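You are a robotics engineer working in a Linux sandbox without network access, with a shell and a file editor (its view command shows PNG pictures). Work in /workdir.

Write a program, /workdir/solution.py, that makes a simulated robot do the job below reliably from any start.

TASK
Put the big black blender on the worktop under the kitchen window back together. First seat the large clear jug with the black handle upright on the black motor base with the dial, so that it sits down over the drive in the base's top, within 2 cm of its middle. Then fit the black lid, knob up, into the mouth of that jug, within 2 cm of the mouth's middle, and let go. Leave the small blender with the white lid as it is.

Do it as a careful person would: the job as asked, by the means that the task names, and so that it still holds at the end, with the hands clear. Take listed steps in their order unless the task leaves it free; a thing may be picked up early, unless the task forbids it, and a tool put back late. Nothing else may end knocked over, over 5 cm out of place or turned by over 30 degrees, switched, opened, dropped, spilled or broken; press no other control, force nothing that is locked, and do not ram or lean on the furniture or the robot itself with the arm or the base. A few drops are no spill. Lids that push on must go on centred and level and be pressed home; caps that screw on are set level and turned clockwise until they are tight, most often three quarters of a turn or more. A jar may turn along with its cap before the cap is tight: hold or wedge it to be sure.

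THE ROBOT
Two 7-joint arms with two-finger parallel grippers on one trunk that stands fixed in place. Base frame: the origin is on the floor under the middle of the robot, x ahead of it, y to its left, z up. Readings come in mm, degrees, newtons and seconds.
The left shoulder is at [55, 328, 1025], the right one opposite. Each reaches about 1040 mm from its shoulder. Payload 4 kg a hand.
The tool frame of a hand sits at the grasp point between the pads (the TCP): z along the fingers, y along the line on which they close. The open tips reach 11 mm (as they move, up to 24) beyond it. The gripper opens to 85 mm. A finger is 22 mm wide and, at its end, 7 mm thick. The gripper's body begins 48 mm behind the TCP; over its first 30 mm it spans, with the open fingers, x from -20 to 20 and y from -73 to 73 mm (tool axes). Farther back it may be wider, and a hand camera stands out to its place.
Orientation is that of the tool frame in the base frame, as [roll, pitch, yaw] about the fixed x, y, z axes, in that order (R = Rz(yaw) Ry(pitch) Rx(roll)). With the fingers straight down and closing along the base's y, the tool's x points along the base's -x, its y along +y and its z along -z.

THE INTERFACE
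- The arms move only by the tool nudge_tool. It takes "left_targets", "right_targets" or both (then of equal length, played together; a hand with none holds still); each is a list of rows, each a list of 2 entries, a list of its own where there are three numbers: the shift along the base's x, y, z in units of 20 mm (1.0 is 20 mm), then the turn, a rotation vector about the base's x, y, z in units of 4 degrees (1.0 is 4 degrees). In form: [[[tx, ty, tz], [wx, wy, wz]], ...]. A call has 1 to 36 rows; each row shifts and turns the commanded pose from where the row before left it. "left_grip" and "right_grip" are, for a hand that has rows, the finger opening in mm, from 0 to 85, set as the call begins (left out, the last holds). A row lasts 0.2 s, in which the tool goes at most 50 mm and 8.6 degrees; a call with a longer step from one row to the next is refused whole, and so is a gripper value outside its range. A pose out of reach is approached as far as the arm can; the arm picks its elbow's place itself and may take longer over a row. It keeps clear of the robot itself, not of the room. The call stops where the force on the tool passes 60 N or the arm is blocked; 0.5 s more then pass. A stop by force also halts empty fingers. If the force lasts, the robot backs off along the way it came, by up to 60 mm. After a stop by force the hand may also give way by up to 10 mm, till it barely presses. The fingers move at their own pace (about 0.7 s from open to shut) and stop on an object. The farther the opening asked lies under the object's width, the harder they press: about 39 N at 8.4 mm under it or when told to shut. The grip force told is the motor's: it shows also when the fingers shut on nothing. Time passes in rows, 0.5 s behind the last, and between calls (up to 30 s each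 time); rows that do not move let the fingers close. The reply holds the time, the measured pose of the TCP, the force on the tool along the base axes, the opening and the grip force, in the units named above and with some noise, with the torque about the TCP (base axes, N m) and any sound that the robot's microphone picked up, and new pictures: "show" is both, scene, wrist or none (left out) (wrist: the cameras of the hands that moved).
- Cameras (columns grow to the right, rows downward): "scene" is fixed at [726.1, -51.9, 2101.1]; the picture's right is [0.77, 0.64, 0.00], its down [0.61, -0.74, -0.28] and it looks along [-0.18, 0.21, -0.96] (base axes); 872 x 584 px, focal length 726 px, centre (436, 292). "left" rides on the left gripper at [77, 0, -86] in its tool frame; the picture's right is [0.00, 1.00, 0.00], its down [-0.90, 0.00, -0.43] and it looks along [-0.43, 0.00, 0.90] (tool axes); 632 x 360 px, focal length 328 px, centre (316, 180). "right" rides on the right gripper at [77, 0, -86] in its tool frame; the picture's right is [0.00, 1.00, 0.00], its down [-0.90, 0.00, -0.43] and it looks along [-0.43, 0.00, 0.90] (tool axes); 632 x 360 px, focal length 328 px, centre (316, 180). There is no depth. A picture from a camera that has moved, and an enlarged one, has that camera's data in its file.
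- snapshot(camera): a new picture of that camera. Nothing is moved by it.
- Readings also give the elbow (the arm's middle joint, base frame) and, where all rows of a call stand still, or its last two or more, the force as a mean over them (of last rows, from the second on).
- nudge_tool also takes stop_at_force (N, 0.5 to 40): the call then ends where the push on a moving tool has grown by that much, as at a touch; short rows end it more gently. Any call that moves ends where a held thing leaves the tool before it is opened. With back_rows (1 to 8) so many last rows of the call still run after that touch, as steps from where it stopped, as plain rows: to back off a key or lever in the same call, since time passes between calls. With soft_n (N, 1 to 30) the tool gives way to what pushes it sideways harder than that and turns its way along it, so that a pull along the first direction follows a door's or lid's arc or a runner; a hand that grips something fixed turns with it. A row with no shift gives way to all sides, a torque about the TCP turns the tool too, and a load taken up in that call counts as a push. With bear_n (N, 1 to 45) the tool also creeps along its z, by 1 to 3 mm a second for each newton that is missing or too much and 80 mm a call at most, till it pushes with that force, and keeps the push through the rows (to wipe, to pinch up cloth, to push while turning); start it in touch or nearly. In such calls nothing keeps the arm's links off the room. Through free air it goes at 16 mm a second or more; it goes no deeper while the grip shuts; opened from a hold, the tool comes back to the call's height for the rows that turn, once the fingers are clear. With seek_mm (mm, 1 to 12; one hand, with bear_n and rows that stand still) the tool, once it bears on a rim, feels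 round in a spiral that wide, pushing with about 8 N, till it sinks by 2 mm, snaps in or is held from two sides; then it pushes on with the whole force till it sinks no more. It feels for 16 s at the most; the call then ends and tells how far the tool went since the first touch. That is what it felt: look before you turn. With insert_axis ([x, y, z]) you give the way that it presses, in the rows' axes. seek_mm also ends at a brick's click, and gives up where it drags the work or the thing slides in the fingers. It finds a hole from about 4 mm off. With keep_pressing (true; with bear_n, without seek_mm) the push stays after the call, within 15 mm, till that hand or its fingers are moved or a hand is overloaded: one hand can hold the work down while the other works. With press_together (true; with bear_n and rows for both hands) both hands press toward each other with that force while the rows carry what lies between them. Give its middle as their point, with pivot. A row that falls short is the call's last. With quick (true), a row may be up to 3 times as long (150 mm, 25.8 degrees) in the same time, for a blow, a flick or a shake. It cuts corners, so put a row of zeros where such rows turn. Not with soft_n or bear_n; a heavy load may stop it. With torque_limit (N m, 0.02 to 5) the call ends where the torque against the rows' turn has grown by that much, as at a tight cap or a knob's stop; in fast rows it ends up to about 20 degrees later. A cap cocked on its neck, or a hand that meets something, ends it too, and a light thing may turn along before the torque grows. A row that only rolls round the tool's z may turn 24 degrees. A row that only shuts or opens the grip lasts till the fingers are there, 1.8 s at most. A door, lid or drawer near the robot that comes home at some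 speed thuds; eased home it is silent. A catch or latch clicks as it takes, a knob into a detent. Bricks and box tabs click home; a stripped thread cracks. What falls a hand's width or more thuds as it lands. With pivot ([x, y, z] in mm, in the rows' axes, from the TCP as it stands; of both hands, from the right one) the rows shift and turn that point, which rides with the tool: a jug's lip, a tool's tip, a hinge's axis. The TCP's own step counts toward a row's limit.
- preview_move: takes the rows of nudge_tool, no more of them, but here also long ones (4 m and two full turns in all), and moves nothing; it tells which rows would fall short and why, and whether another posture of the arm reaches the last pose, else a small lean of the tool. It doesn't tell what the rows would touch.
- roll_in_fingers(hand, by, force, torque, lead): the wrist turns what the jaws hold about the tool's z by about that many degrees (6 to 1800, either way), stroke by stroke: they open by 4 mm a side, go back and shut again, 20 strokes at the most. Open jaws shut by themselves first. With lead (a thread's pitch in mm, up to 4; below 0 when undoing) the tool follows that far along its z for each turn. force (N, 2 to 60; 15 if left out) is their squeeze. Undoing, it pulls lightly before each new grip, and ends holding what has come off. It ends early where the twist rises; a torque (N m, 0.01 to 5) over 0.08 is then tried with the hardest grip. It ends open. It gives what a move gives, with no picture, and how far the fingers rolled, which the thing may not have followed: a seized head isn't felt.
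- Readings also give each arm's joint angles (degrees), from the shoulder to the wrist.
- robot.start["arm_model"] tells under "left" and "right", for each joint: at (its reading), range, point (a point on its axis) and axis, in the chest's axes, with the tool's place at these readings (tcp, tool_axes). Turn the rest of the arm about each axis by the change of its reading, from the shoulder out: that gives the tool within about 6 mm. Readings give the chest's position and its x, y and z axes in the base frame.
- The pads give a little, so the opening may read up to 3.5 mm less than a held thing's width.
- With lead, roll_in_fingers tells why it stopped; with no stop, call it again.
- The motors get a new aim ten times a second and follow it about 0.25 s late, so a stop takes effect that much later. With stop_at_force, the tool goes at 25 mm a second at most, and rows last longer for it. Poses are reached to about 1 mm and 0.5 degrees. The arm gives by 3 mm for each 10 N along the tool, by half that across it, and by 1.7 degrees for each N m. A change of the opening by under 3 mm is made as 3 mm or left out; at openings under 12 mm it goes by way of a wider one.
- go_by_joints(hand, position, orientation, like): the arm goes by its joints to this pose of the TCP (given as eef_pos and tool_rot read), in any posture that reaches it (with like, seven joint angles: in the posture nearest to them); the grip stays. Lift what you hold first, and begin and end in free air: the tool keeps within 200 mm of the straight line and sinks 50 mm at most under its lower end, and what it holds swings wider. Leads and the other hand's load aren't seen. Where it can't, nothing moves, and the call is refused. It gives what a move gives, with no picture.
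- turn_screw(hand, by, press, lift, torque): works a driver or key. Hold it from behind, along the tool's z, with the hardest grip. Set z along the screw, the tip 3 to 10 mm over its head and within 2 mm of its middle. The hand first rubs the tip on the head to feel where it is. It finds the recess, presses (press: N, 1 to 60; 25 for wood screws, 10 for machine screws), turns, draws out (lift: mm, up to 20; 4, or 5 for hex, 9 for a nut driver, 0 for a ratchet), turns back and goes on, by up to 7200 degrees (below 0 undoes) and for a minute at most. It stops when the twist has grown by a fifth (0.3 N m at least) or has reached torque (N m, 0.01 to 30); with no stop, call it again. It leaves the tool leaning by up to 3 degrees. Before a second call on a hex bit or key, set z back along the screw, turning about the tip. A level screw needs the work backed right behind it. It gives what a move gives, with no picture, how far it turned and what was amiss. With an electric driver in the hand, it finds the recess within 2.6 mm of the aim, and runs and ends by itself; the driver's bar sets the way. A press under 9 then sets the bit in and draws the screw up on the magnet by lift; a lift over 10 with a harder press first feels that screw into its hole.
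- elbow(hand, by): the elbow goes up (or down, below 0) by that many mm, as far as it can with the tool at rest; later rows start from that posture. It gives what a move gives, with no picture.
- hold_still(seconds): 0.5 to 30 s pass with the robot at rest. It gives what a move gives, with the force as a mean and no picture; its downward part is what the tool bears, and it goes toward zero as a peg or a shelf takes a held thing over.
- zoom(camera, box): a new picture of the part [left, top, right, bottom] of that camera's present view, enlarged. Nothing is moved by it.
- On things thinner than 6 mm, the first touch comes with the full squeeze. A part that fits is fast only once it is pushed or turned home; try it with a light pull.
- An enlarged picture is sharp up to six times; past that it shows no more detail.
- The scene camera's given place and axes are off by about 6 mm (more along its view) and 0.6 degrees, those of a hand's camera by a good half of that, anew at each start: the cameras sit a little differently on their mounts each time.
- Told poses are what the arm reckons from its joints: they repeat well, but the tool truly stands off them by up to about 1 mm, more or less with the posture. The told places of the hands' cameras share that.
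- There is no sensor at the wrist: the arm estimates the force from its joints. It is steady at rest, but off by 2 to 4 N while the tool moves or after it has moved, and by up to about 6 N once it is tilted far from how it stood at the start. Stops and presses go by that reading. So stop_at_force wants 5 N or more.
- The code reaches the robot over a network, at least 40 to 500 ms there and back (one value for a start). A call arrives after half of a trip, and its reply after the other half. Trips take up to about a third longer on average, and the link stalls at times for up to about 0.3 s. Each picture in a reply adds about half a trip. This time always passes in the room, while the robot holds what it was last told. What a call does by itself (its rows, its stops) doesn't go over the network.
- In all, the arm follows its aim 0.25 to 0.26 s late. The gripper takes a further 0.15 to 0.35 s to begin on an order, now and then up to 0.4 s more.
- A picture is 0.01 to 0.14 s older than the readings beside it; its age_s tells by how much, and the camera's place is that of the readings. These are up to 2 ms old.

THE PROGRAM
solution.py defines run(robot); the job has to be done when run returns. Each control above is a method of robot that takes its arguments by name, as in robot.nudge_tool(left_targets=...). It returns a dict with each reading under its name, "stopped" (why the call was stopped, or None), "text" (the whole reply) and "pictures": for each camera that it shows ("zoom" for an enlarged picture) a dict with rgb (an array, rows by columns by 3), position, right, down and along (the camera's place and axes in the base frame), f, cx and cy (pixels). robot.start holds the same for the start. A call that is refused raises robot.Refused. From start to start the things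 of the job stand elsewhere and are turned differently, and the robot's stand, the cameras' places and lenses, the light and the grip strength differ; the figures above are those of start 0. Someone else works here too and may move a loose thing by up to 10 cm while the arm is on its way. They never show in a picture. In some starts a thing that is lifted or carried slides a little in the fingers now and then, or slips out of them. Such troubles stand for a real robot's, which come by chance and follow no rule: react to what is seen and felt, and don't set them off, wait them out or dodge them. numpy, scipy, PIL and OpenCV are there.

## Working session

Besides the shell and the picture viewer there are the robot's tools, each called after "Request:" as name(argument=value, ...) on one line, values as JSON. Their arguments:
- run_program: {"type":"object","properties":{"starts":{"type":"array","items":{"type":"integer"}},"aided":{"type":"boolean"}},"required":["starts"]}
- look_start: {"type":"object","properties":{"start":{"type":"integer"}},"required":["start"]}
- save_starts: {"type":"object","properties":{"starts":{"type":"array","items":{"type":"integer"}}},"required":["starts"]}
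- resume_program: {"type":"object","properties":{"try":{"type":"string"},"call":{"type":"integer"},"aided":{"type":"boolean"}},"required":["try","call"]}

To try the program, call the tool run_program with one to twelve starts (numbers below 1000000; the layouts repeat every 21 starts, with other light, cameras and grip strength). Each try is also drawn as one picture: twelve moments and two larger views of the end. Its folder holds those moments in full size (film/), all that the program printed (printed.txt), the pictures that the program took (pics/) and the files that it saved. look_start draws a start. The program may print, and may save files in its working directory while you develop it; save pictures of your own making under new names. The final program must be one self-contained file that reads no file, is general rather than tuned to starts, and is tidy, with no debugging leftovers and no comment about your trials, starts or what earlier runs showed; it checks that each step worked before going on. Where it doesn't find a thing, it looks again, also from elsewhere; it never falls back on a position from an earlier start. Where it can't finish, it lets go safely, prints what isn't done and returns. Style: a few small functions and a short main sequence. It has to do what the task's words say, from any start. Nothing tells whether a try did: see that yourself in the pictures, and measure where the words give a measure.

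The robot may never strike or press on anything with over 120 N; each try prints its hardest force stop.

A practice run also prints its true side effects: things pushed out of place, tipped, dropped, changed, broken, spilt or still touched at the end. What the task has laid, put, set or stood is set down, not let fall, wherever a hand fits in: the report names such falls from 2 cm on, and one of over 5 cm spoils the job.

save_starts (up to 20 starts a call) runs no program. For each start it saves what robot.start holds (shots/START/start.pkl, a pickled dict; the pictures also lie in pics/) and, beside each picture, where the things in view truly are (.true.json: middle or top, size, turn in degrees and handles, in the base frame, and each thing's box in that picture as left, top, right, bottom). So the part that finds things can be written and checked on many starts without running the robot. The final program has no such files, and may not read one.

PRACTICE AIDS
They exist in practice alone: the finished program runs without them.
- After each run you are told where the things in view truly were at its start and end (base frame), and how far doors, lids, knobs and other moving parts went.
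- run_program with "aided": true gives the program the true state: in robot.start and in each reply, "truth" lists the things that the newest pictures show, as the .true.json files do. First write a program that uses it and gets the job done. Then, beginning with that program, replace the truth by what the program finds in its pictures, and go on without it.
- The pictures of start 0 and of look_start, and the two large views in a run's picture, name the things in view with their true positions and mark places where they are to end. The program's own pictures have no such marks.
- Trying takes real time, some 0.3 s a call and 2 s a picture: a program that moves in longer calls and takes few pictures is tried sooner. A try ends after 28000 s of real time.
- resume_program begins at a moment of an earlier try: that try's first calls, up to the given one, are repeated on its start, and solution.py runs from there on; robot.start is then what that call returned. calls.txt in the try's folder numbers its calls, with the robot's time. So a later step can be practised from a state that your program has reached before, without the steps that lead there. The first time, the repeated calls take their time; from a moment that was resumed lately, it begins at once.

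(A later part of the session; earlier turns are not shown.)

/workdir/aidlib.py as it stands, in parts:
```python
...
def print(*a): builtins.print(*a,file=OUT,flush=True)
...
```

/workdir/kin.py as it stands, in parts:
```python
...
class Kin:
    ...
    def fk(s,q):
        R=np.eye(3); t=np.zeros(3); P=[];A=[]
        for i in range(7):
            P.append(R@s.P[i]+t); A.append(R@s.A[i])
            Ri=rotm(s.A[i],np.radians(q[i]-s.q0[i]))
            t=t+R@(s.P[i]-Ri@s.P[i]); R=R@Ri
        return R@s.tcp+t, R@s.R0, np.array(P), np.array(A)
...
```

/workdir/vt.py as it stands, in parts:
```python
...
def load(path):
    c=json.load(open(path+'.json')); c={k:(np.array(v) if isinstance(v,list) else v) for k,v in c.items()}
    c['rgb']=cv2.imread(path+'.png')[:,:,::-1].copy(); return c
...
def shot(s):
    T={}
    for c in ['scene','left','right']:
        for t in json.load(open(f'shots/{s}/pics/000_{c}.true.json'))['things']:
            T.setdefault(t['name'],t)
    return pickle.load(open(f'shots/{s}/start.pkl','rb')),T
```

Request:
run_program(starts=[104,106,109], aided=true)

```text
start 104: the program ran to its end; ended at 351 s after 159 calls; force stops 0; side effects: none; picture: runs/035_start104/film.png
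truly, at the start (base frame, mm): blender jug middle [474.0, 96.0, 1043.0], turned -90.0 degrees; jug blender base top [730.0, 425.0, 1080.0], turned -90.0 degrees; blender lid middle [505.0, 480.0, 946.0], turned 77.0 degrees; jug blender jug mouth top [474.0, 123.0, 1152.0], turned -90.0 degrees; personal blender mix button middle [608.0, 250.0, 1000.0], slid to -0.0 (shut 0.0, open 2.0); blender cup middle [660.0, 250.0, 1138.0], turned -90.0 degrees; jug blender paddle middle [474.0, 123.0, 943.0], turned to 0.0 degrees (shut 0.0, open 360.0); jug blender speed dial middle [628.0, 425.0, 985.0], turned to 0.0 degrees (shut 0.0, open 120.0); cup lid middle [660.0, 250.0, 1213.0], turned -90.0 degrees; dishwasher tablet middle [301.0, 572.0, 937.0], turned 1.0 degrees; dishwasher tablet dish middle [318.0, 586.0, 935.0], turned 0.0 degrees; personal blender middle [660.0, 250.0, 1004.0], turned -90.0 degrees; air fryer heat dial middle [607.0, -45.0, 1189.0], turned to 0.0 degrees (shut 0.0, open 210.0); jug blender middle [730.0, 425.0, 1006.0], turned -90.0 degrees; strawberry middle [526.0, 644.0, 944.0], turned -88.0 degrees; air fryer right basket middle [701.0, -141.0, 1002.0], slid to 0.0 (shut 0.0, open 200.0)
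truly, at the end (base frame, mm): blender jug middle [730.0, 398.0, 1198.0], turned -89.0 degrees; jug blender base top [730.0, 425.0, 1080.0], turned -90.0 degrees; blender lid middle [731.0, 427.0, 1328.0], turned 90.0 degrees; jug blender jug mouth top [729.0, 425.0, 1307.0], turned -89.0 degrees; cup lid middle [660.0, 250.0, 1213.0], turned -90.0 degrees; blender cup middle [660.0, 250.0, 1138.0], turned -90.0 degrees; dishwasher tablet middle [301.0, 572.0, 937.0], turned 1.0 degrees; corner bowl cupboard door middle [372.0, 624.0, 1701.0], turned to 0.0 degrees (shut 0.0, open 105.0); dishwasher tablet dish middle [318.0, 586.0, 935.0], turned 0.0 degrees
truly, parts that move: personal blender mix button slides from 0 (shut) to 2 (open) mm: -0 at the start, -0 to -0 on the way, -0 at the end; jug blender paddle turns from 0 (shut) to 360 (open) degrees: 0 at the start, 0 to 0.6 on the way, 0.1 at the end; jug blender speed dial turns from 0 (shut) to 120 (open) degrees: 0 at the start, 0 to 0 on the way, 0 at the end; air fryer heat dial turns from 0 (shut) to 210 (open) degrees: 0 at the start, 0 to 0 on the way, 0 at the end; air fryer right basket slides from 0 (shut) to 200 (open) mm: 0 at the start, 0 to 0 on the way, 0 at the end; corner bowl cupboard door turns from 0 (shut) to 105 (open) degrees: 0 at the start, 0 to 0 on the way, 0 at the end; personal blender paddle turns from 0 (shut) to 360 (open) degrees: 0 at the start, 0 to 0 on the way, 0 at the end; air fryer left start button slides from 0 (shut) to 2 (open) mm: -0 at the start, -0 to -0 on the way, -0 at the end
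Trying again: the jug is not where it was expected.
Trying again: the lid had to be turned first.
The jug is seated on its base and the lid is in its mouth.

start 106: the program ran to its end; ended at 230 s after 108 calls; force stops 0; side effects: none; picture: runs/035_start106/film.png
truly, at the start (base frame, mm): blender jug middle [564.0, 248.0, 1043.0], turned -90.0 degrees; jug blender base top [780.0, 475.0, 1080.0], turned -90.0 degrees; blender lid middle [591.0, 467.0, 946.0], turned -6.0 degrees; jug blender jug mouth top [564.0, 275.0, 1152.0], turned -90.0 degrees; jug blender paddle middle [564.0, 275.0, 943.0], turned to 0.0 degrees (shut 0.0, open 360.0); personal blender mix button middle [658.0, 300.0, 1000.0], slid to -0.0 (shut 0.0, open 2.0); blender cup middle [710.0, 300.0, 1138.0], turned -90.0 degrees; personal blender paddle middle [710.0, 300.0, 1093.0], turned to 0.0 degrees (shut 0.0, open 360.0); dishwasher tablet middle [351.0, 622.0, 937.0], turned 1.0 degrees; cup lid middle [710.0, 300.0, 1213.0], turned -90.0 degrees; dishwasher tablet dish middle [368.0, 636.0, 935.0], turned 0.0 degrees; air fryer left start button middle [664.0, 130.0, 1189.0], slid to -0.0 (shut 0.0, open 2.0); personal blender middle [710.0, 300.0, 1004.0], turned -90.0 degrees; jug blender speed dial middle [678.0, 475.0, 985.0], turned to 0.0 degrees (shut 0.0, open 120.0); paper towel roll middle [720.0, -550.0, 1073.0], turned -90.0 degrees; air fryer heat dial middle [657.0, 5.0, 1189.0], turned to 0.0 degrees (shut 0.0, open 210.0)
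truly, at the end (base frame, mm): blender jug middle [780.0, 449.0, 1198.0], turned -90.0 degrees; jug blender base top [780.0, 475.0, 1080.0], turned -90.0 degrees; blender lid middle [781.0, 475.0, 1328.0], turned 0.0 degrees; jug blender jug mouth top [780.0, 476.0, 1307.0], turned -90.0 degrees; cup lid middle [710.0, 300.0, 1213.0], turned -90.0 degrees; air fryer left start button middle [664.0, 130.0, 1189.0], slid to -0.0 (shut 0.0, open 2.0); blender cup middle [710.0, 300.0, 1138.0], turned -90.0 degrees
truly, parts that move: jug blender paddle turns from 0 (shut) to 360 (open) degrees: 0 at the start, -0.3 to 0 on the way, -0.3 at the end; personal blender mix button slides from 0 (shut) to 2 (open) mm: -0 at the start, -0 to -0 on the way, -0 at the end; personal blender paddle turns from 0 (shut) to 360 (open) degrees: 0 at the start, 0 to 0 on the way, 0 at the end; air fryer left start button slides from 0 (shut) to 2 (open) mm: -0 at the start, -0 to -0 on the way, -0 at the end; jug blender speed dial turns from 0 (shut) to 120 (open) degrees: 0 at the start, 0 to 0 on the way, 0 at the end; air fryer heat dial turns from 0 (shut) to 210 (open) degrees: 0 at the start, 0 to 0 on the way, 0 at the end; air fryer left basket slides from 0 (shut) to 200 (open) mm: 0 at the start, 0 to 0 on the way, 0 at the end; corner bowl cupboard door turns from 0 (shut) to 105 (open) degrees: 0 at the start, 0 to 0 on the way, 0 at the end
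The jug is seated on its base and the lid is in its mouth.

start 109: the program ran to its end; ended at 272 s after 110 calls; force stops 0; side effects: none; picture: runs/035_start109/film.png
truly, at the start (base frame, mm): blender jug middle [544.0, -7.0, 1043.0], turned -90.0 degrees; jug blender base top [830.0, 425.0, 1080.0], turned -90.0 degrees; blender lid middle [584.0, 303.0, 946.0], turned 13.0 degrees; jug blender jug mouth top [544.0, 20.0, 1152.0], turned -90.0 degrees; dishwasher tablet middle [401.0, 572.0, 937.0], turned 1.0 degrees; dishwasher tablet dish middle [418.0, 586.0, 935.0], turned 0.0 degrees; air fryer right start button middle [714.0, -170.0, 1189.0], slid to -0.0 (shut 0.0, open 2.0); jug blender speed dial middle [728.0, 425.0, 985.0], turned to 0.0 degrees (shut 0.0, open 120.0); cup lid middle [760.0, 250.0, 1213.0], turned -90.0 degrees; jug blender paddle middle [544.0, 20.0, 943.0], turned to 0.0 degrees (shut 0.0, open 360.0); personal blender middle [760.0, 250.0, 1004.0], turned -90.0 degrees; air fryer left start button middle [714.0, 80.0, 1189.0], slid to -0.0 (shut 0.0, open 2.0); strawberry middle [626.0, 644.0, 944.0], turned -88.0 degrees; air fryer heat dial middle [707.0, -45.0, 1189.0], turned to 0.0 degrees (shut 0.0, open 210.0)
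truly, at the end (base frame, mm): blender jug middle [826.0, 401.0, 1198.0], turned -90.0 degrees; jug blender base top [830.0, 425.0, 1080.0], turned -90.0 degrees; blender lid middle [822.0, 426.0, 1328.0], turned 1.0 degrees; jug blender jug mouth top [826.0, 429.0, 1307.0], turned -90.0 degrees; dishwasher tablet middle [401.0, 572.0, 937.0], turned 1.0 degrees
truly, parts that move: air fryer right start button slides from 0 (shut) to 2 (open) mm: -0 at the start, -0 to -0 on the way, -0 at the end; jug blender speed dial turns from 0 (shut) to 120 (open) degrees: 0 at the start, 0 to 0 on the way, 0 at the end; jug blender paddle turns from 0 (shut) to 360 (open) degrees: 0 at the start, -0.4 to 0 on the way, -0.4 at the end; air fryer left start button slides from 0 (shut) to 2 (open) mm: -0 at the start, -0 to -0 on the way, -0 at the end; air fryer heat dial turns from 0 (shut) to 210 (open) degrees: 0 at the start, 0 to 0 on the way, 0 at the end; air fryer right basket slides from 0 (shut) to 200 (open) mm: 0 at the start, 0 to 0 on the way, 0 at the end; air fryer left basket slides from 0 (shut) to 200 (open) mm: 0 at the start, 0 to 0 on the way, 0 at the end; personal blender mix button slides from 0 (shut) to 2 (open) mm: -0 at the start, -0 to -0 on the way, -0 at the end
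The jug is seated on its base and the lid is in its mouth.
```

```bash
cd /workdir && cat > trace.py <<'E'
"""tool poses at each picture of an unaided try"""
import sys,glob,json,numpy as np
from scipy.spatial.transform import Rotation
np.set_printoptions(precision=0,suppress=True,linewidth=200)
d=sys.argv[1]; lo,hi=int(sys.argv[2]),int(sys.argv[3])
T={int(l.split()[0]):l.split()[1] for l in open(d+'/calls.txt')}
M=np.array([[0,1,0],[-0.9,0,-0.43],[-0.43,0,0.9]]).T; M=Rotation.from_matrix(M).as_matrix()
for f in sorted(glob.glob(d+'/pics/*.json')):
    n=f.split('/')[-1]; k=int(n.split('_')[0])
    if not lo<=k<=hi or 'scene' in n: continue
    c=json.load(open(f)); R=np.array([c['right'],c['down'],c['along']]).T@M.T; p=np.array(c['position'])-R@[77,0,-86]
    z=R[:,2]; print(n[:-5],T.get(k),p,'az %.0f down %.0f'%(np.degrees(np.arctan2(z[1],z[0])),-np.degrees(np.arcsin(z[2]))))
E
ls runs/034_start104/pics | head -8; python3 trace.py runs/034_start104 75 210; sed -n 84,175p runs/034_start104/calls.txt | awk '{printf "%s:%s%s ", $1,$2,($4=="nudge_tool"?"":"J")}'; echo; grep -B3 -A28 'search lid' runs/035_start104/out.txt | head -42 | cut -c1-170
```

```text
000_left.json
000_left.png
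000_right.json
000_right.png
000_scene.json
000_scene.png
002_left.json
002_left.png
075_right 181.2 [ 571.  384. 1095.] az 30 down -8
077_right 190.1 [ 571.  384. 1095.] az 30 down -8
079_right 192.7 [ 571.  384. 1095.] az 30 down -8
082_right 199.8 [ 571.  384. 1095.] az 30 down -8
084_right 203.9 [ 571.  384. 1095.] az 30 down -8
086_right 207.9 [ 571.  384. 1095.] az 30 down -8
089_right 214.6 [ 571.  384. 1095.] az 30 down -8
091_right 217.2 [ 571.  384. 1095.] az 30 down -8
095_right 223.4 [ 571.  384. 1096.] az 30 down -8
109_left 249.3 [ 583.  316. 1370.] az 36 down 22
111_left 253.5 [ 330.  380. 1330.] az -0 down 32
115_left 261.4 [ 483.  457. 1140.] az 47 down 55
117_left 263.9 [ 492.  466. 1059.] az 48 down 55
119_left 267.7 [503. 477. 996.] az 47 down 55
122_left 273.9 [502. 477. 969.] az 47 down 55
138_left 303.8 [ 583.  315. 1370.] az 36 down 22
140_left 307.6 [ 330.  380. 1330.] az 0 down 32
143_left 311.5 [ 479.  460. 1138.] az 45 down 55
146_left 316.2 [ 490.  469. 1059.] az 45 down 55
148_left 319.7 [501. 480. 996.] az 46 down 55
150_left 329.1 [502. 479. 968.] az 45 down 55
166_left 364.6 [ 583.  316. 1370.] az 37 down 22
168_left 371.1 [ 330.  380. 1329.] az -0 down 32
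171_left 374.6 [ 500.  442. 1140.] az 46 down 55
174_left 379.7 [ 511.  451. 1059.] az 46 down 55
176_left 382.8 [522. 461. 996.] az 46 down 55
178_left 385.0 [521. 462. 967.] az 46 down 55
198_left 420.0 [ 583.  316. 1369.] az 36 down 22
200_left 422.7 [ 330.  380. 1329.] az 0 down 32
204_left 428.4 [ 488.  423. 1118.] az 66 down 28
206_left None [ 499.  442. 1045.] az 66 down 28
208_left None [509. 462. 992.] az 66 down 28
210_left None [509. 462. 964.] az 66 down 28
84:203.9 85:204.8 86:207.9 87:208.8 88:211.7 89:214.6 90:215.5 91:217.2 92:218.1 93:219.7 94:220.6 95:223.4 96:224.3 97:226.6 98:227.9 99:228.8 100:230.0 101:233.3 102:236.2 103:237.9 104:240.6 105:243.2 106:244.4J 107:245.3 108:246.2J 109:249.3 110:250.2 111:253.5 112:254.4 113:257.4 114:260.5 115:261.4 116:263.0 117:263.9 118:266.1 119:267.7 120:270.5 121:271.4 122:273.9 123:275.1 124:276.0 125:277.3 126:280.0 127:282.9 128:284.6 129:287.3 130:289.8 131:290.7J 132:291.6 133:292.5J 134:295.7 135:296.6 136:299.9 137:300.8 138:303.8 139:306.7 140:307.6 141:309.2 142:310.1 143:311.5 144:312.4 145:315.3 146:316.2 147:318.4 148:319.7 149:321.2 150:329.1 151:333.2 152:335.8 153:338.1 154:339.0 155:340.7 156:343.6 157:345.3 158:348.3 159:352.2 160:354.5J 161:355.4 162:356.3J 163:359.6 164:360.5 165:363.7 166:364.6 167:367.6 168:371.1 169:372.0 170:373.7 171:374.6 172:376.0 173:376.9 174:379.7 175:380.6 
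m 216 l look_at_mouth [ 583  313 1370] [-91 -23 -88  76  25  54 -52] E [  50  160 1410] F [ 1 -2  1] w85 
see 23 look_at_mouth jug sup 0.82 true [ 729  425 1080] y-89 t0 err [ 0.8  0.8 -0.1] y-1.0 t0.0
m 220 l find [ 330  380 1330] [  3 -40  10 102  -1  60   8] E [-210  350 1347] F [ 1 -1  0] w85 
see 24 search lid sup 0.99 true [505 480 925] y77 t0 err [-1.3  0.2 -0. ] y1.0 t0.0
m 227 l close_in [ 482  458 1138] [-30  -1 -29 100  29  58 -57] E [  50  332 1446] F [1 0 3] w60 
see 25 close_in lid sup 0.91 true [505 480 925] y77 t0 err [-0.6 -0.2  0.1] y0.4 t0.0
m 230 l close_in [ 493  468 1059] [-28   4 -28 111  38  45 -67] E [  83  350 1445] F [0 0 3] w60 
see 26 close_in lid sup 0.92 true [505 480 925] y77 t0 err [-0.3 -0.3  0. ] y0.4 t0.0
m 233 l close_in [503 476 995] [-25  11 -25 117  50  37 -81] E [ 128  369 1438] F [-3 -2  3] w60 
see 27 close_in lid sup 0.92 true [505 480 925] y77 t0 err [-0.4 -0.3  0. ] y0.4 t0.0
m 236 l close_in [502 477 968] [-24  14 -25 120  59  35 -90] E [ 149  377 1433] F [0 0 2] w60 
see 28 close_in lid sup 0.98 true [505 480 925] y77 t0 err [-0.6 -0.8 -0.1] y0.4 t0.0
m 242 l lift [503 477 987] [-26  12 -26 118  54  37 -85] E [ 136  373 1436] F [-2  1  2] w36 
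m 254 l turn_lid [503 477 987] [ -10   24  -20  100   48   67 -114] E [ 226  366 1410] F [-1 -2  1] w36 
m 257 l set_down [502 477 968] [ -11   26  -21  102   50   65 -118] E [ 236  370 1405] F [-1 -1  1] w36 STOP stopped in row 10 (left hand): the force on the tool changed 
m 260 l set_down [502 477 967] [ -11   26  -21  102   50   65 -118] E [ 237  370 1405] F [-2  1  2] w61 
m 265 l let_go [ 499  439 1020] [  -7   22  -22   97   45   74 -115] E [ 213  355 1416] F [-2  0  2] w61 
## Trying again: the lid had to be turned first.
m 266 l withdraw [ 495  414 1058] [  -4   20  -23   92   43   81 -113] E [ 201  346 1421] F [0 1 2] w61 
m 269 l withdraw [ 496  414 1299] [  1  21 -22  46  47 117 -84] E [ 206  333 1419] F [-1  2  2] w61 
m 273 l withdraw [ 331  380 1330] [ 20 -42  10 102  17  62 -10] E [-201  433 1339] F [1 0 1] w85 
m 275 l withdraw [ 330  380 1329] [  4 -40  10 102   0  60   8] E [-209  352 1347] F [0 1 1] w85 
m 276 r park [ 280 -480 1280] [  5 -52  30 113  -3  53  29] E [-266 -364 1289] F [ 4 -1  3] w0 
m 276 r park [ 280 -480 1280] [  5 -52  30 113  -3  53  29] E [-266 -364 1289] F [ 4 -1  2] w0 
m 280 l look_at_mouth [ 583  314 1370] [-92 -23 -88  75  24  54 -51] E [  53  157 1409] F [-1  0  2] w85 
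see 29 look_at_mouth jug sup 0.78 true [ 729  425 1080] y-89 t0 err [ 0.8  0.8 -0.1] y-0.9 t0.0
m 284 l find [ 330  380 1330] [  4 -40  10 102   0  60   8] E [-209  352 1348] F [0 1 1] w85 
see 30 search lid sup 0.97 true [503 481 925] y114 t0 err [-1.5  0.3 -0. ] y-0.2 t0.0
m 291 l close_in [ 482  438 1117] [-101  -48  -79  112    4   37  -61] E [ 109   16 1301] F [0 0 3] w60 
see 31 close_in lid sup 0.84 true [503 481 925] y114 t0 err [-1.  -0.3 -0. ] y0.2 t0.0
m 294 l close_in [ 492  458 1045] [-108  -53  -87  118   -1   26  -63] E [ 156    5 1274] F [-1 -1  4] w60 
see 32 close_in lid sup 0.98 true [503 481 925] y114 t0 err [-0.4 -0.4  0. ] y0.1 t0.0
m 296 l close_in [502 478 992] [-116  -57  -95  121   -5   17  -65] E [ 202    4 1250] F [0 0 3] w60 
see 33 close_in lid sup 0.98 true [503 481 925] y114 t0 err [-0.5 -0.6 -0.1] y0.1 t0.0
m 300 l close_in [502 478 964] [-117  -60  -98  122   -7   14  -66] E [ 215   -1 1233] F [-1 -1  5] w60 
see 34 close_in lid sup 0.99 true [503 481 925] y114 t0 err [-0.3 -0.6 -0.1] y0.2 t0.0
m 304 l lift [502 477 984] [-116  -58  -96  121   -6   16  -64] E [ 206    2 1245] F [ 0 -1  1] w36 
see 35 watch_lid lid sup 0.94 true [503 481 945] y114 t0 err [-0.2 -0.7 -0. ] y0.3 t0.0 slid [-0.1  0.1  0.2 -0.1 -0.1 -0.3]
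m 308 l fetch_lid [ 502  477 1115] [-109  -46  -82  111    3   32  -58] E [ 148   35 1312] F [ 1 -3  3] w36 
see 36 watch_lid lid sup 1.00 true [ 504  481 1075] y114 t0 err [-0.5 -0.2 -0.5] y-0.0 t0.2 slid [-0.7  0.   1.1 -0.  -0.1  0.1]
m 311 l fetch_lid [ 497  378 1176] [-78 -36 -67 114   9  29 -48] E [   1   88 1364] F [0 0 2] w36 
see 37 watch_lid lid sup 0.95 true [ 497  380 1136] y88 t5 err [-0.2 -0.1 -0.5] y0.2 t4.4 slid [-2.2 -0.6 -1.5  0.3  1.4  4.5]
```

```bash
cd /workdir && python3 trace.py runs/034_start106 0 210; awk '{printf "%s:%s%s ", $1,$2,($4=="nudge_tool"?"":substr($4,1,1))}' runs/034_start106/calls.txt; cat runs/034_start104/pics/122_left.json
```

```text
000_left None [ 373.  336. 1130.] az -5 down 89
000_right None [ 374. -335. 1131.] az -1 down 90
002_left 2.4 [ 373.  336. 1130.] az -5 down 89
007_right 18.2 [ 374. -335. 1131.] az 0 down 90
012_left 33.6 [ 330.  379. 1330.] az -0 down 32
014_left 37.4 [ 339.  130. 1320.] az -8 down 40
020_left 49.8 [ 422.  161. 1249.] az 11 down 21
022_left 53.5 [ 441.  168. 1199.] az 9 down 15
025_left 59.7 [ 465.  174. 1155.] az 7 down 10
034_left 74.6 [ 330.  379. 1331.] az 0 down 32
037_left 81.5 [ 338.  130. 1319.] az -8 down 40
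042_left 89.4 [ 452.   88. 1248.] az 17 down 21
044_left 92.7 [ 468.   98. 1198.] az 15 down 16
047_left 98.0 [ 490.  106. 1156.] az 14 down 10
049_left 101.0 [ 519.  116. 1143.] az 12 down 5
052_left 109.0 [ 545.  122. 1136.] az 11 down -1
054_left 114.5 [ 571.  128. 1137.] az 11 down -1
057_left 125.0 [ 593.  132. 1137.] az 11 down -1
075_right 177.0 [ 625.  434. 1095.] az 30 down -8
076_right 177.8 [ 625.  434. 1095.] az 30 down -8
078_right 182.2 [ 625.  434. 1095.] az 30 down -8
108_left 247.1 [ 330.  379. 1330.] az -0 down 32
110_left 251.6 [ 340.  131. 1321.] az -8 down 40
115_left 264.2 [ 420.   95. 1248.] az 12 down 21
117_left 272.1 [ 437.  103. 1199.] az 10 down 16
120_left 278.3 [ 460.  110. 1155.] az 9 down 11
122_left 283.1 [ 488.  117. 1143.] az 8 down 4
124_left 286.1 [ 515.  122. 1136.] az 7 down -0
126_left 289.5 [ 542.  125. 1137.] az 7 down -1
129_left 295.5 [ 563.  128. 1137.] az 7 down -1
144_right 332.4 [ 627.  434. 1098.] az 30 down -8
145_right 333.2 [ 627.  434. 1098.] az 30 down -8
147_right 339.3 [ 627.  434. 1098.] az 30 down -8
150_right 342.3 [ 627.  434. 1098.] az 30 down -8
152_right 344.4 [ 627.  434. 1097.] az 30 down -8
154_right 347.6 [ 627.  434. 1098.] az 30 down -8
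156_right 350.9 [ 627.  434. 1098.] az 30 down -8
160_right 357.1 [ 627.  434. 1098.] az 30 down -8
173_left 378.9 [ 629.  369. 1370.] az 35 down 22
176_left 385.8 [ 329.  380. 1330.] az 1 down 32
179_left 390.1 [ 555.  432. 1105.] az 44 down 16
181_left 393.9 [ 572.  448. 1038.] az 44 down 16
183_left 396.4 [590. 465. 988.] az 44 down 16
185_left None [589. 464. 961.] az 44 down 16
190_left None [557. 464. 981.] az 44 down 16
192_left None [ 556.  464. 1112.] az 44 down 16
194_left None [ 549.  424. 1173.] az 52 down 16
196_left None [ 547.  424. 1372.] az 52 down 16
198_left None [ 774.  433. 1373.] az 50 down 15
200_left None [ 773.  435. 1367.] az 49 down 14
203_left None [ 775.  441. 1357.] az 48 down 19
1:1.6 2:2.4 3:4.7 4:13.5g 5:15.1 6:15.9 7:18.2 8:28.0g 9:28.8 10:29.6 11:32.8 12:33.6 13:35.2p 14:37.4 15:41.4 16:42.2 17:43.5 18:44.2 19:49.0 20:49.8 21:51.5 22:53.5 23:57.7 24:58.9g 25:59.7 26:60.5g 27:61.3 28:62.1 29:65.3 30:66.1 31:67.6p 32:70.0 33:73.8 34:74.6 35:76.2 36:76.9 37:81.5 38:82.3 39:85.1 40:85.9 41:88.6 42:89.4 43:91.9 44:92.7 45:95.0 46:95.7 47:98.0 48:99.2 49:101.0 50:103.2 51:106.3 52:109.0e 53:113.6 54:114.5e 55:117.2 56:119.8 57:125.0 58:131.7 59:132.5 60:133.4 61:137.0 62:137.8 63:141.1 64:142.7 65:147.6 66:154.9 67:156.0g 68:157.2 69:158.2 70:160.4 71:165.1 72:169.1 73:172.3 74:174.8 75:177.0 76:177.8 77:179.4 78:182.2 79:183.8 80:186.5 81:190.7 82:202.0g 83:202.8 84:203.6g 85:204.4 86:205.2 87:209.2 88:209.9 89:211.5p 90:213.7 91:217.7 92:218.5 93:219.8 94:220.6 95:225.3 96:226.1 97:229.7 98:230.5 99:233.1 100:233.9 101:236.6 102:237.4 103:239.7 104:240.5 105:242.8 106:243.9 107:244.7 108:247.1 109:250.7 110:251.6e 111:254.6 112:255.5e 113:257.5 114:259.1 115:264.2 116:271.3 117:272.1 118:273.0 119:277.5 120:278.3 121:282.3 122:283.1 123:285.3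 124:286.1 125:288.7 126:289.5 127:292.7 128:293.5 129:295.5 130:298.3 131:299.1 132:301.2 133:306.4 134:313.7 135:314.5g 136:316.1 137:316.9 138:321.4 139:322.6g 140:323.4 141:324.2g 142:327.9 143:328.7 144:332.4 145:333.2 146:335.9 147:339.3 148:340.1 149:341.5 150:342.3 151:343.6 152:344.4 153:346.8 154:347.6 155:349.7 156:350.9 157:353.7 158:354.5 159:356.4 160:357.1 161:358.8 162:359.6 163:362.2 164:363.0 165:365.9 166:366.7 167:368.5 168:369.3 169:371.6 170:372.4 171:375.1 172:376.7 173:378.9 174:380.3 175:382.9 176:385.8 177:387.6 178:388.4 179:390.1 180:390.9 181:393.9 182:395.6g 183:396.4 184:397.2g {"position": [511.7, 487.1, 1083.3], "right": [0.7246, -0.6892, -0.0017], "down": [-0.6801, -0.7145, -0.1639], "along": [0.1117, 0.1199, -0.9864], "f": 327.5, "cx": 316.0, "cy": 180.0, "age_s": 0.039}
```

View /workdir/runs/034_start106/film.png

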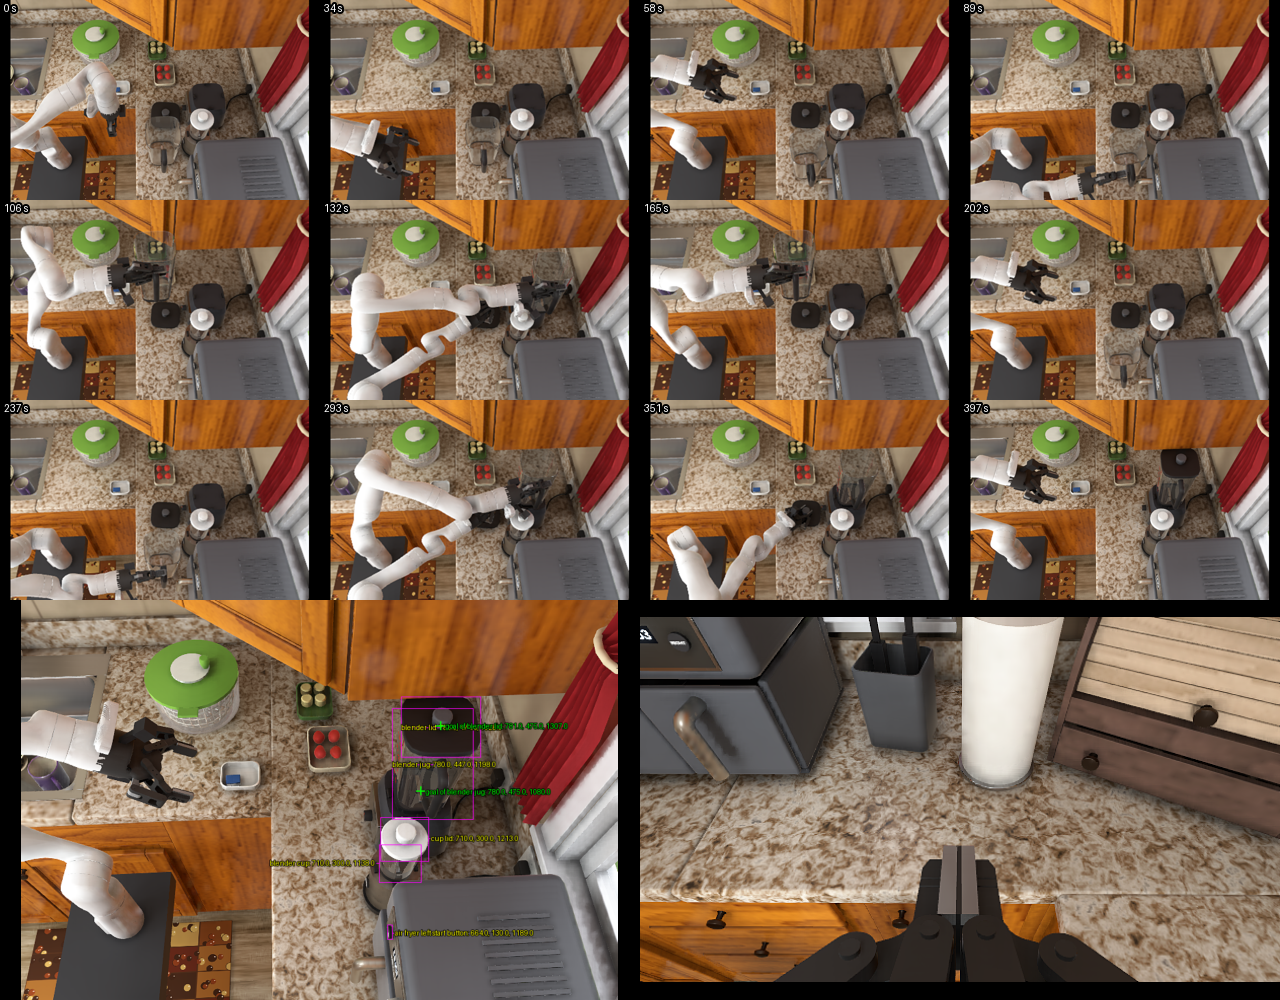

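```bash
cd /workdir && cat > solution.py <<'E'
def run(robot):
    print(robot.start['text'][:1200])
E
```

```text
(no output)
```

Request:
resume_program(try="034_start106", call=63)

```text
start 106: the program ran to its end; ended at 141 s after 0 calls; force stops 0; side effects: blender jug is still touched; picture: runs/036_start106/film.png
truly, at the start (base frame, mm): blender jug middle [564.0, 248.0, 1043.0], turned -90.0 degrees; jug blender base top [780.0, 475.0, 1080.0], turned -90.0 degrees; blender lid middle [591.0, 467.0, 946.0], turned -6.0 degrees; jug blender jug mouth top [564.0, 275.0, 1152.0], turned -90.0 degrees; jug blender paddle middle [564.0, 275.0, 943.0], turned to 0.0 degrees (shut 0.0, open 360.0); personal blender mix button middle [658.0, 300.0, 1000.0], slid to -0.0 (shut 0.0, open 2.0); blender cup middle [710.0, 300.0, 1138.0], turned -90.0 degrees; personal blender paddle middle [710.0, 300.0, 1093.0], turned to 0.0 degrees (shut 0.0, open 360.0); dishwasher tablet middle [351.0, 622.0, 937.0], turned 1.0 degrees; cup lid middle [710.0, 300.0, 1213.0], turned -90.0 degrees; dishwasher tablet dish middle [368.0, 636.0, 935.0], turned 0.0 degrees; air fryer left start button middle [664.0, 130.0, 1189.0], slid to -0.0 (shut 0.0, open 2.0); personal blender middle [710.0, 300.0, 1004.0], turned -90.0 degrees; jug blender speed dial middle [678.0, 475.0, 985.0], turned to 0.0 degrees (shut 0.0, open 120.0); paper towel roll middle [720.0, -550.0, 1073.0], turned -90.0 degrees; air fryer heat dial middle [657.0, 5.0, 1189.0], turned to 0.0 degrees (shut 0.0, open 210.0)
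truly, at the end (base frame, mm): blender jug middle [784.0, 435.0, 1215.0], turned -88.0 degrees; jug blender base top [780.0, 475.0, 1080.0], turned -90.0 degrees; blender lid middle [591.0, 467.0, 946.0], turned -6.0 degrees; jug blender jug mouth top [782.0, 462.0, 1325.0], turned -88.0 degrees; jug blender speed dial middle [678.0, 475.0, 985.0], turned to 0.0 degrees (shut 0.0, open 120.0); cup lid middle [710.0, 300.0, 1213.0], turned -90.0 degrees; personal blender paddle middle [710.0, 300.0, 1093.0], turned to 0.0 degrees (shut 0.0, open 360.0); blender cup middle [710.0, 300.0, 1138.0], turned -90.0 degrees; jug blender paddle middle [783.0, 463.0, 1116.0], turned to 0.1 degrees (shut 0.0, open 360.0); personal blender mix button middle [658.0, 300.0, 1000.0], slid to -0.0 (shut 0.0, open 2.0); personal blender middle [710.0, 300.0, 1004.0], turned -90.0 degrees; jug blender middle [780.0, 475.0, 1006.0], turned -90.0 degrees; strawberry middle [617.0, 693.0, 944.0], turned -93.0 degrees; air fryer left start button middle [664.0, 130.0, 1189.0], slid to -0.0 (shut 0.0, open 2.0); strawberry middle [576.0, 694.0, 944.0], turned -88.0 degrees; strawberry dish middle [600.0, 710.0, 936.0], turned -90.0 degrees
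truly, parts that move: jug blender paddle turns from 0 (shut) to 360 (open) degrees: 0 at the start, 0 to 0.1 on the way, 0.1 at the end; personal blender mix button slides from 0 (shut) to 2 (open) mm: -0 at the start, -0 to -0 on the way, -0 at the end; personal blender paddle turns from 0 (shut) to 360 (open) degrees: 0 at the start, 0 to 0 on the way, 0 at the end; air fryer left start button slides from 0 (shut) to 2 (open) mm: -0 at the start, -0 to -0 on the way, -0 at the end; jug blender speed dial turns from 0 (shut) to 120 (open) degrees: 0 at the start, 0 to 0 on the way, 0 at the end; air fryer heat dial turns from 0 (shut) to 210 (open) degrees: 0 at the start, 0 to 0 on the way, 0 at the end; air fryer left basket slides from 0 (shut) to 200 (open) mm: 0 at the start, 0 to 0 on the way, 0 at the end; kitchen top drawer slides from 0 (shut) to 390 (open) mm: 0 at the start, 0 to 0 on the way, 0 at the end
clock: 141.1
left_eef_pos: [792.1, 378.3, 1309.1]
left_tool_rot: [-88.7, 15.5, -81.6]
left_force: [1.2, -3.0, -5.8]
left_wrist_torque: [-0.13, -0.06, 0.68]
left_grip_width: 19.6
left_gripper_force: 36.6
left_joint angles: [-175.6, -19.0, -168.7, 93.7, 175.5, 23.6, -74.0]
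left_elbow: [196.8, 301.1, 1422.0]
left hand out of reach, approached as far as the arm can: row 12 (row 12: joint 1, 5 at its end (1 is at the shoulder); short by 5.0 mm and 1.0 degrees)
right_eef_pos: [624.8, 433.5, 1094.5]
right_tool_rot: [4.0, -82.3, -153.8]
right_force: [-7.1, 0.6, 1.0]
right_wrist_torque: [0.08, 0.57, -0.22]
right_grip_width: 0.0
right_gripper_force: 29.6
right_joint angles: [-105.6, -72.5, -138.3, 44.6, -73.9, -28.6, 31.8]
right_elbow: [152.0, 62.1, 1146.8]
left joints allow a turn about the tool's z of: [250.0, -100.0]
chest position: [0.0, 0.2, 1025.0]
chest axes: [[1.0, 0.0, -0.0001], [0.0, 1.0, -0.0001], [0.0001, 0.0001, 1.0]]
```

Request:
resume_program(try="034_start104", call=125)

```text
start 104: the program ran to its end; ended at 277 s after 0 calls; force stops 0; side effects: blender lid is still touched; picture: runs/037_start104/film.png
truly, at the start (base frame, mm): blender jug middle [474.0, 96.0, 1043.0], turned -90.0 degrees; jug blender base top [730.0, 425.0, 1080.0], turned -90.0 degrees; blender lid middle [505.0, 480.0, 946.0], turned 77.0 degrees; jug blender jug mouth top [474.0, 123.0, 1152.0], turned -90.0 degrees; personal blender mix button middle [608.0, 250.0, 1000.0], slid to -0.0 (shut 0.0, open 2.0); blender cup middle [660.0, 250.0, 1138.0], turned -90.0 degrees; jug blender paddle middle [474.0, 123.0, 943.0], turned to 0.0 degrees (shut 0.0, open 360.0); jug blender speed dial middle [628.0, 425.0, 985.0], turned to 0.0 degrees (shut 0.0, open 120.0); cup lid middle [660.0, 250.0, 1213.0], turned -90.0 degrees; dishwasher tablet middle [301.0, 572.0, 937.0], turned 1.0 degrees; dishwasher tablet dish middle [318.0, 586.0, 935.0], turned 0.0 degrees; personal blender middle [660.0, 250.0, 1004.0],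 turned -90.0 degrees; air fryer heat dial middle [607.0, -45.0, 1189.0], turned to 0.0 degrees (shut 0.0, open 210.0); jug blender middle [730.0, 425.0, 1006.0], turned -90.0 degrees; strawberry middle [526.0, 644.0, 944.0], turned -88.0 degrees; air fryer right basket middle [701.0, -141.0, 1002.0], slid to 0.0 (shut 0.0, open 200.0)
truly, at the end (base frame, mm): blender jug middle [731.0, 398.0, 1198.0], turned -91.0 degrees; blender lid middle [512.0, 478.0, 946.0], turned 73.0 degrees; jug blender jug mouth top [731.0, 426.0, 1307.0], turned -91.0 degrees; jug blender speed dial middle [628.0, 425.0, 985.0], turned to 0.0 degrees (shut 0.0, open 120.0); strawberry middle [526.0, 644.0, 944.0], turned -88.0 degrees; strawberry middle [567.0, 643.0, 944.0], turned -93.0 degrees; strawberry dish middle [550.0, 660.0, 936.0], turned -90.0 degrees; dishwasher tablet dish middle [318.0, 586.0, 935.0], turned 0.0 degrees; strawberry middle [526.0, 695.0, 944.0], turned -89.0 degrees; dishwasher tablet middle [301.0, 572.0, 937.0], turned 1.0 degrees; strawberry middle [567.0, 695.0, 944.0], turned -90.0 degrees; jug blender middle [730.0, 425.0, 1006.0], turned -90.0 degrees; personal blender mix button middle [608.0, 250.0, 1000.0], slid to -0.0 (shut 0.0, open 2.0); jug blender paddle middle [731.0, 426.0, 1098.0], turned to 0.5 degrees (shut 0.0, open 360.0); personal blender middle [660.0, 250.0, 1004.0], turned -90.0 degrees; blender cup middle [660.0, 250.0, 1138.0], turned -90.0 degrees
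truly, parts that move: personal blender mix button slides from 0 (shut) to 2 (open) mm: -0 at the start, -0 to -0 on the way, -0 at the end; jug blender paddle turns from 0 (shut) to 360 (open) degrees: 0 at the start, 0 to 0.5 on the way, 0.5 at the end; jug blender speed dial turns from 0 (shut) to 120 (open) degrees: 0 at the start, 0 to 0 on the way, 0 at the end; air fryer heat dial turns from 0 (shut) to 210 (open) degrees: 0 at the start, 0 to 0 on the way, 0 at the end; air fryer right basket slides from 0 (shut) to 200 (open) mm: 0 at the start, 0 to 0 on the way, 0 at the end; corner bowl cupboard door turns from 0 (shut) to 105 (open) degrees: 0 at the start, 0 to 0 on the way, 0 at the end; air fryer left basket slides from 0 (shut) to 200 (open) mm: 0 at the start, 0 to 0 on the way, 0 at the end; kitchen top drawer slides from 0 (shut) to 390 (open) mm: 0 at the start, 0 to 0 on the way, 0 at the end
clock: 277.3
left_eef_pos: [503.5, 479.5, 992.7]
left_tool_rot: [179.8, -35.3, 45.9]
left_force: [-0.5, -0.2, 5.3]
left_wrist_torque: [-0.2, -0.17, -0.09]
left_grip_width: 0.0
left_gripper_force: 21.7
left_joint angles: [-21.7, 10.9, -20.3, 117.7, 51.2, 35.5, -81.8]
left_elbow: [130.0, 363.8, 1438.2]
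right_eef_pos: [280.0, -479.7, 1280.0]
right_tool_rot: [-179.8, -65.0, -0.2]
right_force: [3.6, -0.5, 1.9]
right_wrist_torque: [0.15, 0.18, 0.35]
right_grip_width: 0.0
right_gripper_force: 23.0
right_joint angles: [4.9, -51.6, 29.9, 113.2, -3.4, 53.2, 28.9]
right_elbow: [-266.1, -364.1, 1289.2]
left joints allow a turn about the tool's z of: [270.0, -100.0]
chest position: [-0.0, -0.1, 1024.8]
chest axes: [[1.0, 0.0, 0.0], [0.0, 1.0, 0.0001], [0.0, -0.0001, 1.0]]
stopped in row 3 (left hand): the force on the tool changed by as much as was asked; the commanded pose now lies on the row's line, as far along as the tool got
```

```bash
cd /workdir && cat > t29.py <<'E'
import sys,re,glob,numpy as np
for pat in sys.argv[1:]:
  for d in sorted(glob.glob(f'runs/{pat}*')):
    try: L=open(d+'/out.txt').read().split('\n')
    except: continue
    M=[]
    for l in L:
        m=re.match(r'm \d+ l (\S+) \[(.*?)\] \[(.*?)\] E \[(.*?)\]',l)
        if m: M.append((m[1],*[' '.join(m[k].split()) for k in (2,3,4)]))
    i=[k for k,m in enumerate(M) if m[0]=='lift']; j=[k for k,m in enumerate(M) if m[0]=='seat_jug']
    if not j: continue
    i=max(k for k in i if k<j[0])
    print(d[5:].replace('_start',':'),'G',M[i][1],'|',M[i][2],'| S',M[j[-1]][2],'| E',M[j[-1]][3])
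E
python3 t29.py 022 023 024 025 029 033 035; cat kin.py | head -40
```

```text
022:10 G 504 154 1157 | -60 -37 -74 135 -3 -20 70 | S -29 16 -46 97 114 31 -2 | E 151 389 1431
022:12 G 557 105 1155 | -88 -31 -119 128 131 48 -72 | S -48 50 -91 97 144 48 10 | E 264 575 1300
022:3 G 527 106 1157 | -69 -34 -90 132 -23 -28 87 | S -157 -19 -148 92 11 -12 85 | E 182 259 1422
022:4 G 546 -69 1155 | 68 33 1 103 106 76 -36 | S 43 40 75 90 34 -34 34 | E 268 148 1342
022:5 G 593 -140 1157 | 68 42 4 84 103 71 -28 | S 48 50 85 86 36 -24 24 | E 287 98 1293
022:8 G 452 -66 1156 | -70 -31 -123 126 130 49 -71 | S -53 59 -108 106 142 56 23 | E 261 624 1248
023:13 G 535 144 1156 | -72 -34 -89 134 -19 -30 84 | S -150 -21 -142 92 -18 -15 110 | E 187 237 1415
023:15 G 557 -121 1158 | 74 40 9 89 98 73 -29 | S 42 39 69 82 44 -20 29 | E 268 158 1348
023:17 G 564 -151 1155 | 75 43 10 83 96 72 -26 | S 44 40 73 88 32 -25 36 | E 264 145 1343
023:18 G 474 -124 1158 | 89 38 18 94 90 75 -30 | S 141 -29 110 101 131 58 -2 | E 225 446 1394
023:20 G 522 94 1157 | -80 -33 -121 124 107 50 -55 | S -39 50 -95 102 142 78 10 | E 297 541 1301
023:5 G 552 -167 1157 | 80 44 18 81 92 69 -25 | S 43 40 74 89 35 -33 34 | E 267 153 1346
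024:1 G 564 185 1156 | -88 -27 -107 133 145 43 -80 | S -139 -38 -98 94 47 -40 25 | E 249 146 1353
024:17 G 564 -97 1155 | 68 37 3 94 103 75 -32 | S 44 41 77 89 36 -33 30 | E 270 141 1337
024:6 G 571 -150 1158 | 74 43 11 82 96 71 -26 | S 48 48 81 83 33 -16 29 | E 280 102 1301
024:7 G 457 70 1156 | -63 -34 -113 129 103 49 -56 | S -49 58 -113 111 141 77 22 | E 284 607 1250
025:2 G 439 210 1156 | -35 -34 -59 134 67 16 1 | S 11 3 5 97 61 18 42 | E 86 330 1445
025:26 G 552 -167 1155 | 80 45 16 80 92 70 -24 | S 19 28 21 81 -41 -15 138 | E 248 273 1397
025:28 G 455 129 1154 | -52 -49 -76 134 130 13 -78 | S -139 -9 -141 108 139 26 -42 | E 101 272 1440
029:12 G 512 102 1156 | -75 -33 -113 130 118 47 -66 | S -19 21 -29 97 155 32 -43 | E 199 383 1419
029:20 G 478 35 1157 | -72 -33 -124 122 100 54 -50 | S -168 -13 -164 105 176 29 -75 | E 153 292 1434
029:7 G 458 72 1156 | -58 -36 -104 126 96 40 -48 | S -2 6 -7 110 150 27 -47 | E 102 337 1443
029:8 G 492 -134 1156 | 88 40 20 92 90 73 -30 | S 60 39 96 108 39 -44 31 | E 206 105 1349
033:0 G 515 13 1157 | -80 -35 -128 116 102 52 -50 | S -147 -23 -137 85 141 2 -50 | E 195 224 1409
033:10 G 516 87 1158 | -76 -33 -116 127 116 47 -63 | S -145 -17 -143 103 151 28 -59 | E 154 243 1426
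033:2 G 439 211 1156 | -49 -49 -57 141 29 -9 36 | S 16 3 11 104 117 13 -14 | E 85 329 1445
033:4 G 547 -68 1154 | 68 34 1 101 104 78 -35 | S 45 42 78 90 33 -33 33 | E 269 134 1333
035:104 G 475 135 1156 | -55 -40 -66 139 21 -25 49 | S 0 12 -12 98 116 27 -12 | E 145 336 1437
035:106 G 566 189 1157 | -94 -29 -113 136 148 51 -85 | S -29 24 -38 95 151 32 -34 | E 204 417 1410
035:109 G 548 -68 1157 | 68 34 1 100 104 78 -35 | S 48 48 81 82 36 -13 28 | E 278 100 1302
import numpy as np, pickle
from scipy.spatial.transform import Rotation as Rot
from lib import tool
def rotm(a,t):
    K=np.array([[0,-a[2],a[1]],[a[2],0,-a[0]],[-a[1],a[0],0]])
    return np.eye(3)+np.sin(t)*K+(1-np.cos(t))*K@K
class Kin:
    def __init__(s,start,hand):
        m=start['arm_model'][hand]; c=np.array(start['chest position'])
        s.q0=np.array(m['at']); s.lim=np.array(m['range']); s.P=np.array(m['point'])+c
        s.A=np.array(m['axis']); s.A/=np.linalg.norm(s.A,axis=1)[:,None]
        s.tcp=np.array(m['tcp'])+c; s.R0=Rot.from_matrix(np.array(m['tool_axes']).T).as_matrix()
    def fk(s,q):
        R=np.eye(3); t=np.zeros(3); P=[];A=[]
        for i in range(7):
            P.append(R@s.P[i]+t); A.append(R@s.A[i])
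            Ri=rotm(s.A[i],np.radians(q[i]-s.q0[i]))
            t=t+R@(s.P[i]-Ri@s.P[i]); R=R@Ri
        return R@s.tcp+t, R@s.R0, np.array(P), np.array(A)
    def ik(s,p,R,q,it=60,margin=3):
        q=np.array(q,float)
        for k in range(it):
            pp,RR,P,A=s.fk(q)
            e=np.r_[(p-pp)/300,Rot.from_matrix(R@RR.T).as_rotvec()]
            n=np.linalg.norm(e)
            if n<1e-3: return q,True
            J=np.vstack([np.cross(A,pp-P).T/300,A.T])
            e*=min(1,0.4/n)
            w=np.ones(7)
            for _ in range(3):
                Jw=J*w
                dq=np.degrees(Jw.T@np.linalg.solve(Jw@Jw.T+1e-3*np.eye(6),e))
                bad=((q+dq<s.lim[:,0]+margin)&(dq<0))|((q+dq>s.lim[:,1]-margin)&(dq>0))
                if not bad.any(): break
                w[bad]=0
            q=np.clip(q+dq,s.lim[:,0]+margin,s.lim[:,1]-margin)
        return q,False
    def any(s,p,R,n=12,rng=np.random.default_rng(0)):
        out=[]
        for k in range(n):
```

```bash
cd /workdir && cat > t30.py <<'E'
"""make the lane test bed from logged postures above the pick-up place"""
import re,glob,numpy as np
from kin import Kin
from vt import shot
from scipy.spatial.transform import Rotation
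K=Kin(shot(0)[0],'left'); S=[]
for d in sorted(glob.glob('runs/02[2-9]*')+glob.glob('runs/03[1-5]*')):
    try: L=[l for l in open(d+'/out.txt') if re.match(r'm \d+ l',l)]
    except: continue
    for a,b in zip(L,L[1:]):
        if ' lift ' in a and ' place_jug ' in b:
            m=re.match(r'm \d+ l (\S+) \[(.*?)\] \[(.*?)\]',b); p=[int(v) for v in m[2].split()]; q=[int(v) for v in m[3].split()]
            R=K.fk(q)[1]; down=-np.degrees(np.arcsin(R[2,2])); S.append((p,int(round((down+1)/4)*4),int(round(np.degrees(np.arctan2(R[1,2],R[0,2]))-5)),q)); break
S.sort(key=lambda s:s[0][1])
for s in S: print(s)
E
python3 t30.py | cut -c1-80
```

```text
([553, -167, 1337], 0, 0, [78, 35, 16, 64, 86, 69, 4])
([552, -166, 1336], 0, -1, [78, 35, 15, 64, 86, 69, 3])
([564, -150, 1336], 0, -1, [74, 33, 9, 65, 89, 70, 3])
([571, -150, 1338], 0, -1, [73, 33, 9, 65, 90, 69, 3])
([594, -140, 1336], 0, -3, [66, 32, 2, 67, 94, 67, 1])
([492, -134, 1336], 0, -1, [87, 28, 19, 75, 86, 73, -1])
([474, -125, 1338], 0, 0, [88, 26, 17, 77, 86, 76, -1])
([557, -121, 1338], 0, 0, [73, 29, 8, 72, 92, 71, 0])
([522, -113, 1336], 0, 1, [80, 28, 13, 76, 89, 74, -2])
([524, -113, 1337], 0, 2, [79, 28, 13, 75, 89, 74, -1])
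([486, -109, 1337], 0, 7, [87, 30, 20, 72, 83, 80, 1])
([563, -97, 1336], 0, -1, [67, 26, 1, 78, 96, 71, -2])
([473, -71, 1338], 0, -1, [89, 19, 18, 90, 91, 75, -7])
([546, -68, 1335], 0, -2, [67, 21, 0, 86, 97, 71, -5])
([547, -67, 1335], 0, 0, [67, 22, 0, 84, 97, 73, -5])
([548, -67, 1336], 0, 0, [67, 22, 0, 84, 97, 73, -5])
([453, -66, 1336], 0, -24, [-50, -10, -110, 107, 105, 43, -19])
([515, 13, 1337], 0, 0, [-74, -16, -125, 99, 91, 55, -11])
([478, 36, 1337], 0, -1, [-61, -12, -119, 103, 91, 61, -10])
([457, 70, 1336], 0, 0, [-37, -9, -98, 109, 92, 65, -11])
([457, 72, 1335], 4, 2, [-34, -15, -87, 106, 81, 56, -3])
([516, 87, 1338], 0, 0, [-53, -10, -101, 108, 97, 53, -14])
([522, 94, 1337], 0, 5, [-65, -11, -113, 105, 93, 57, -11])
([512, 103, 1336], 0, 1, [-45, -9, -93, 110, 98, 54, -14])
([557, 105, 1336], 0, -1, [-63, -8, -103, 108, 104, 45, -18])
([527, 107, 1336], 8, -9, [-50, -32, -60, 108, -18, 6, 93])
([455, 130, 1335], 8, -1, [-50, -50, -47, 110, 144, -22, -77])
([475, 135, 1335], 12, -12, [-18, -26, -39, 112, 31, 14, 55])
([536, 145, 1335], 8, -6, [-51, -31, -58, 110, -13, 4, 90])
([504, 154, 1336], 12, -6, [-38, -29, -48, 109, 6, 13, 75])
([564, 186, 1336], 4, 1, [-61, -31, -63, 111, 126, 3, -51])
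([566, 189, 1338], 0, 0, [-53, -21, -68, 115, 123, 21, -43])
([439, 211, 1335], 20, 6, [-2, -24, -34, 105, 46, 47, 41])
([439, 211, 1335], 12, 3, [-22, -35, -38, 113, 31, 26, 51])
```

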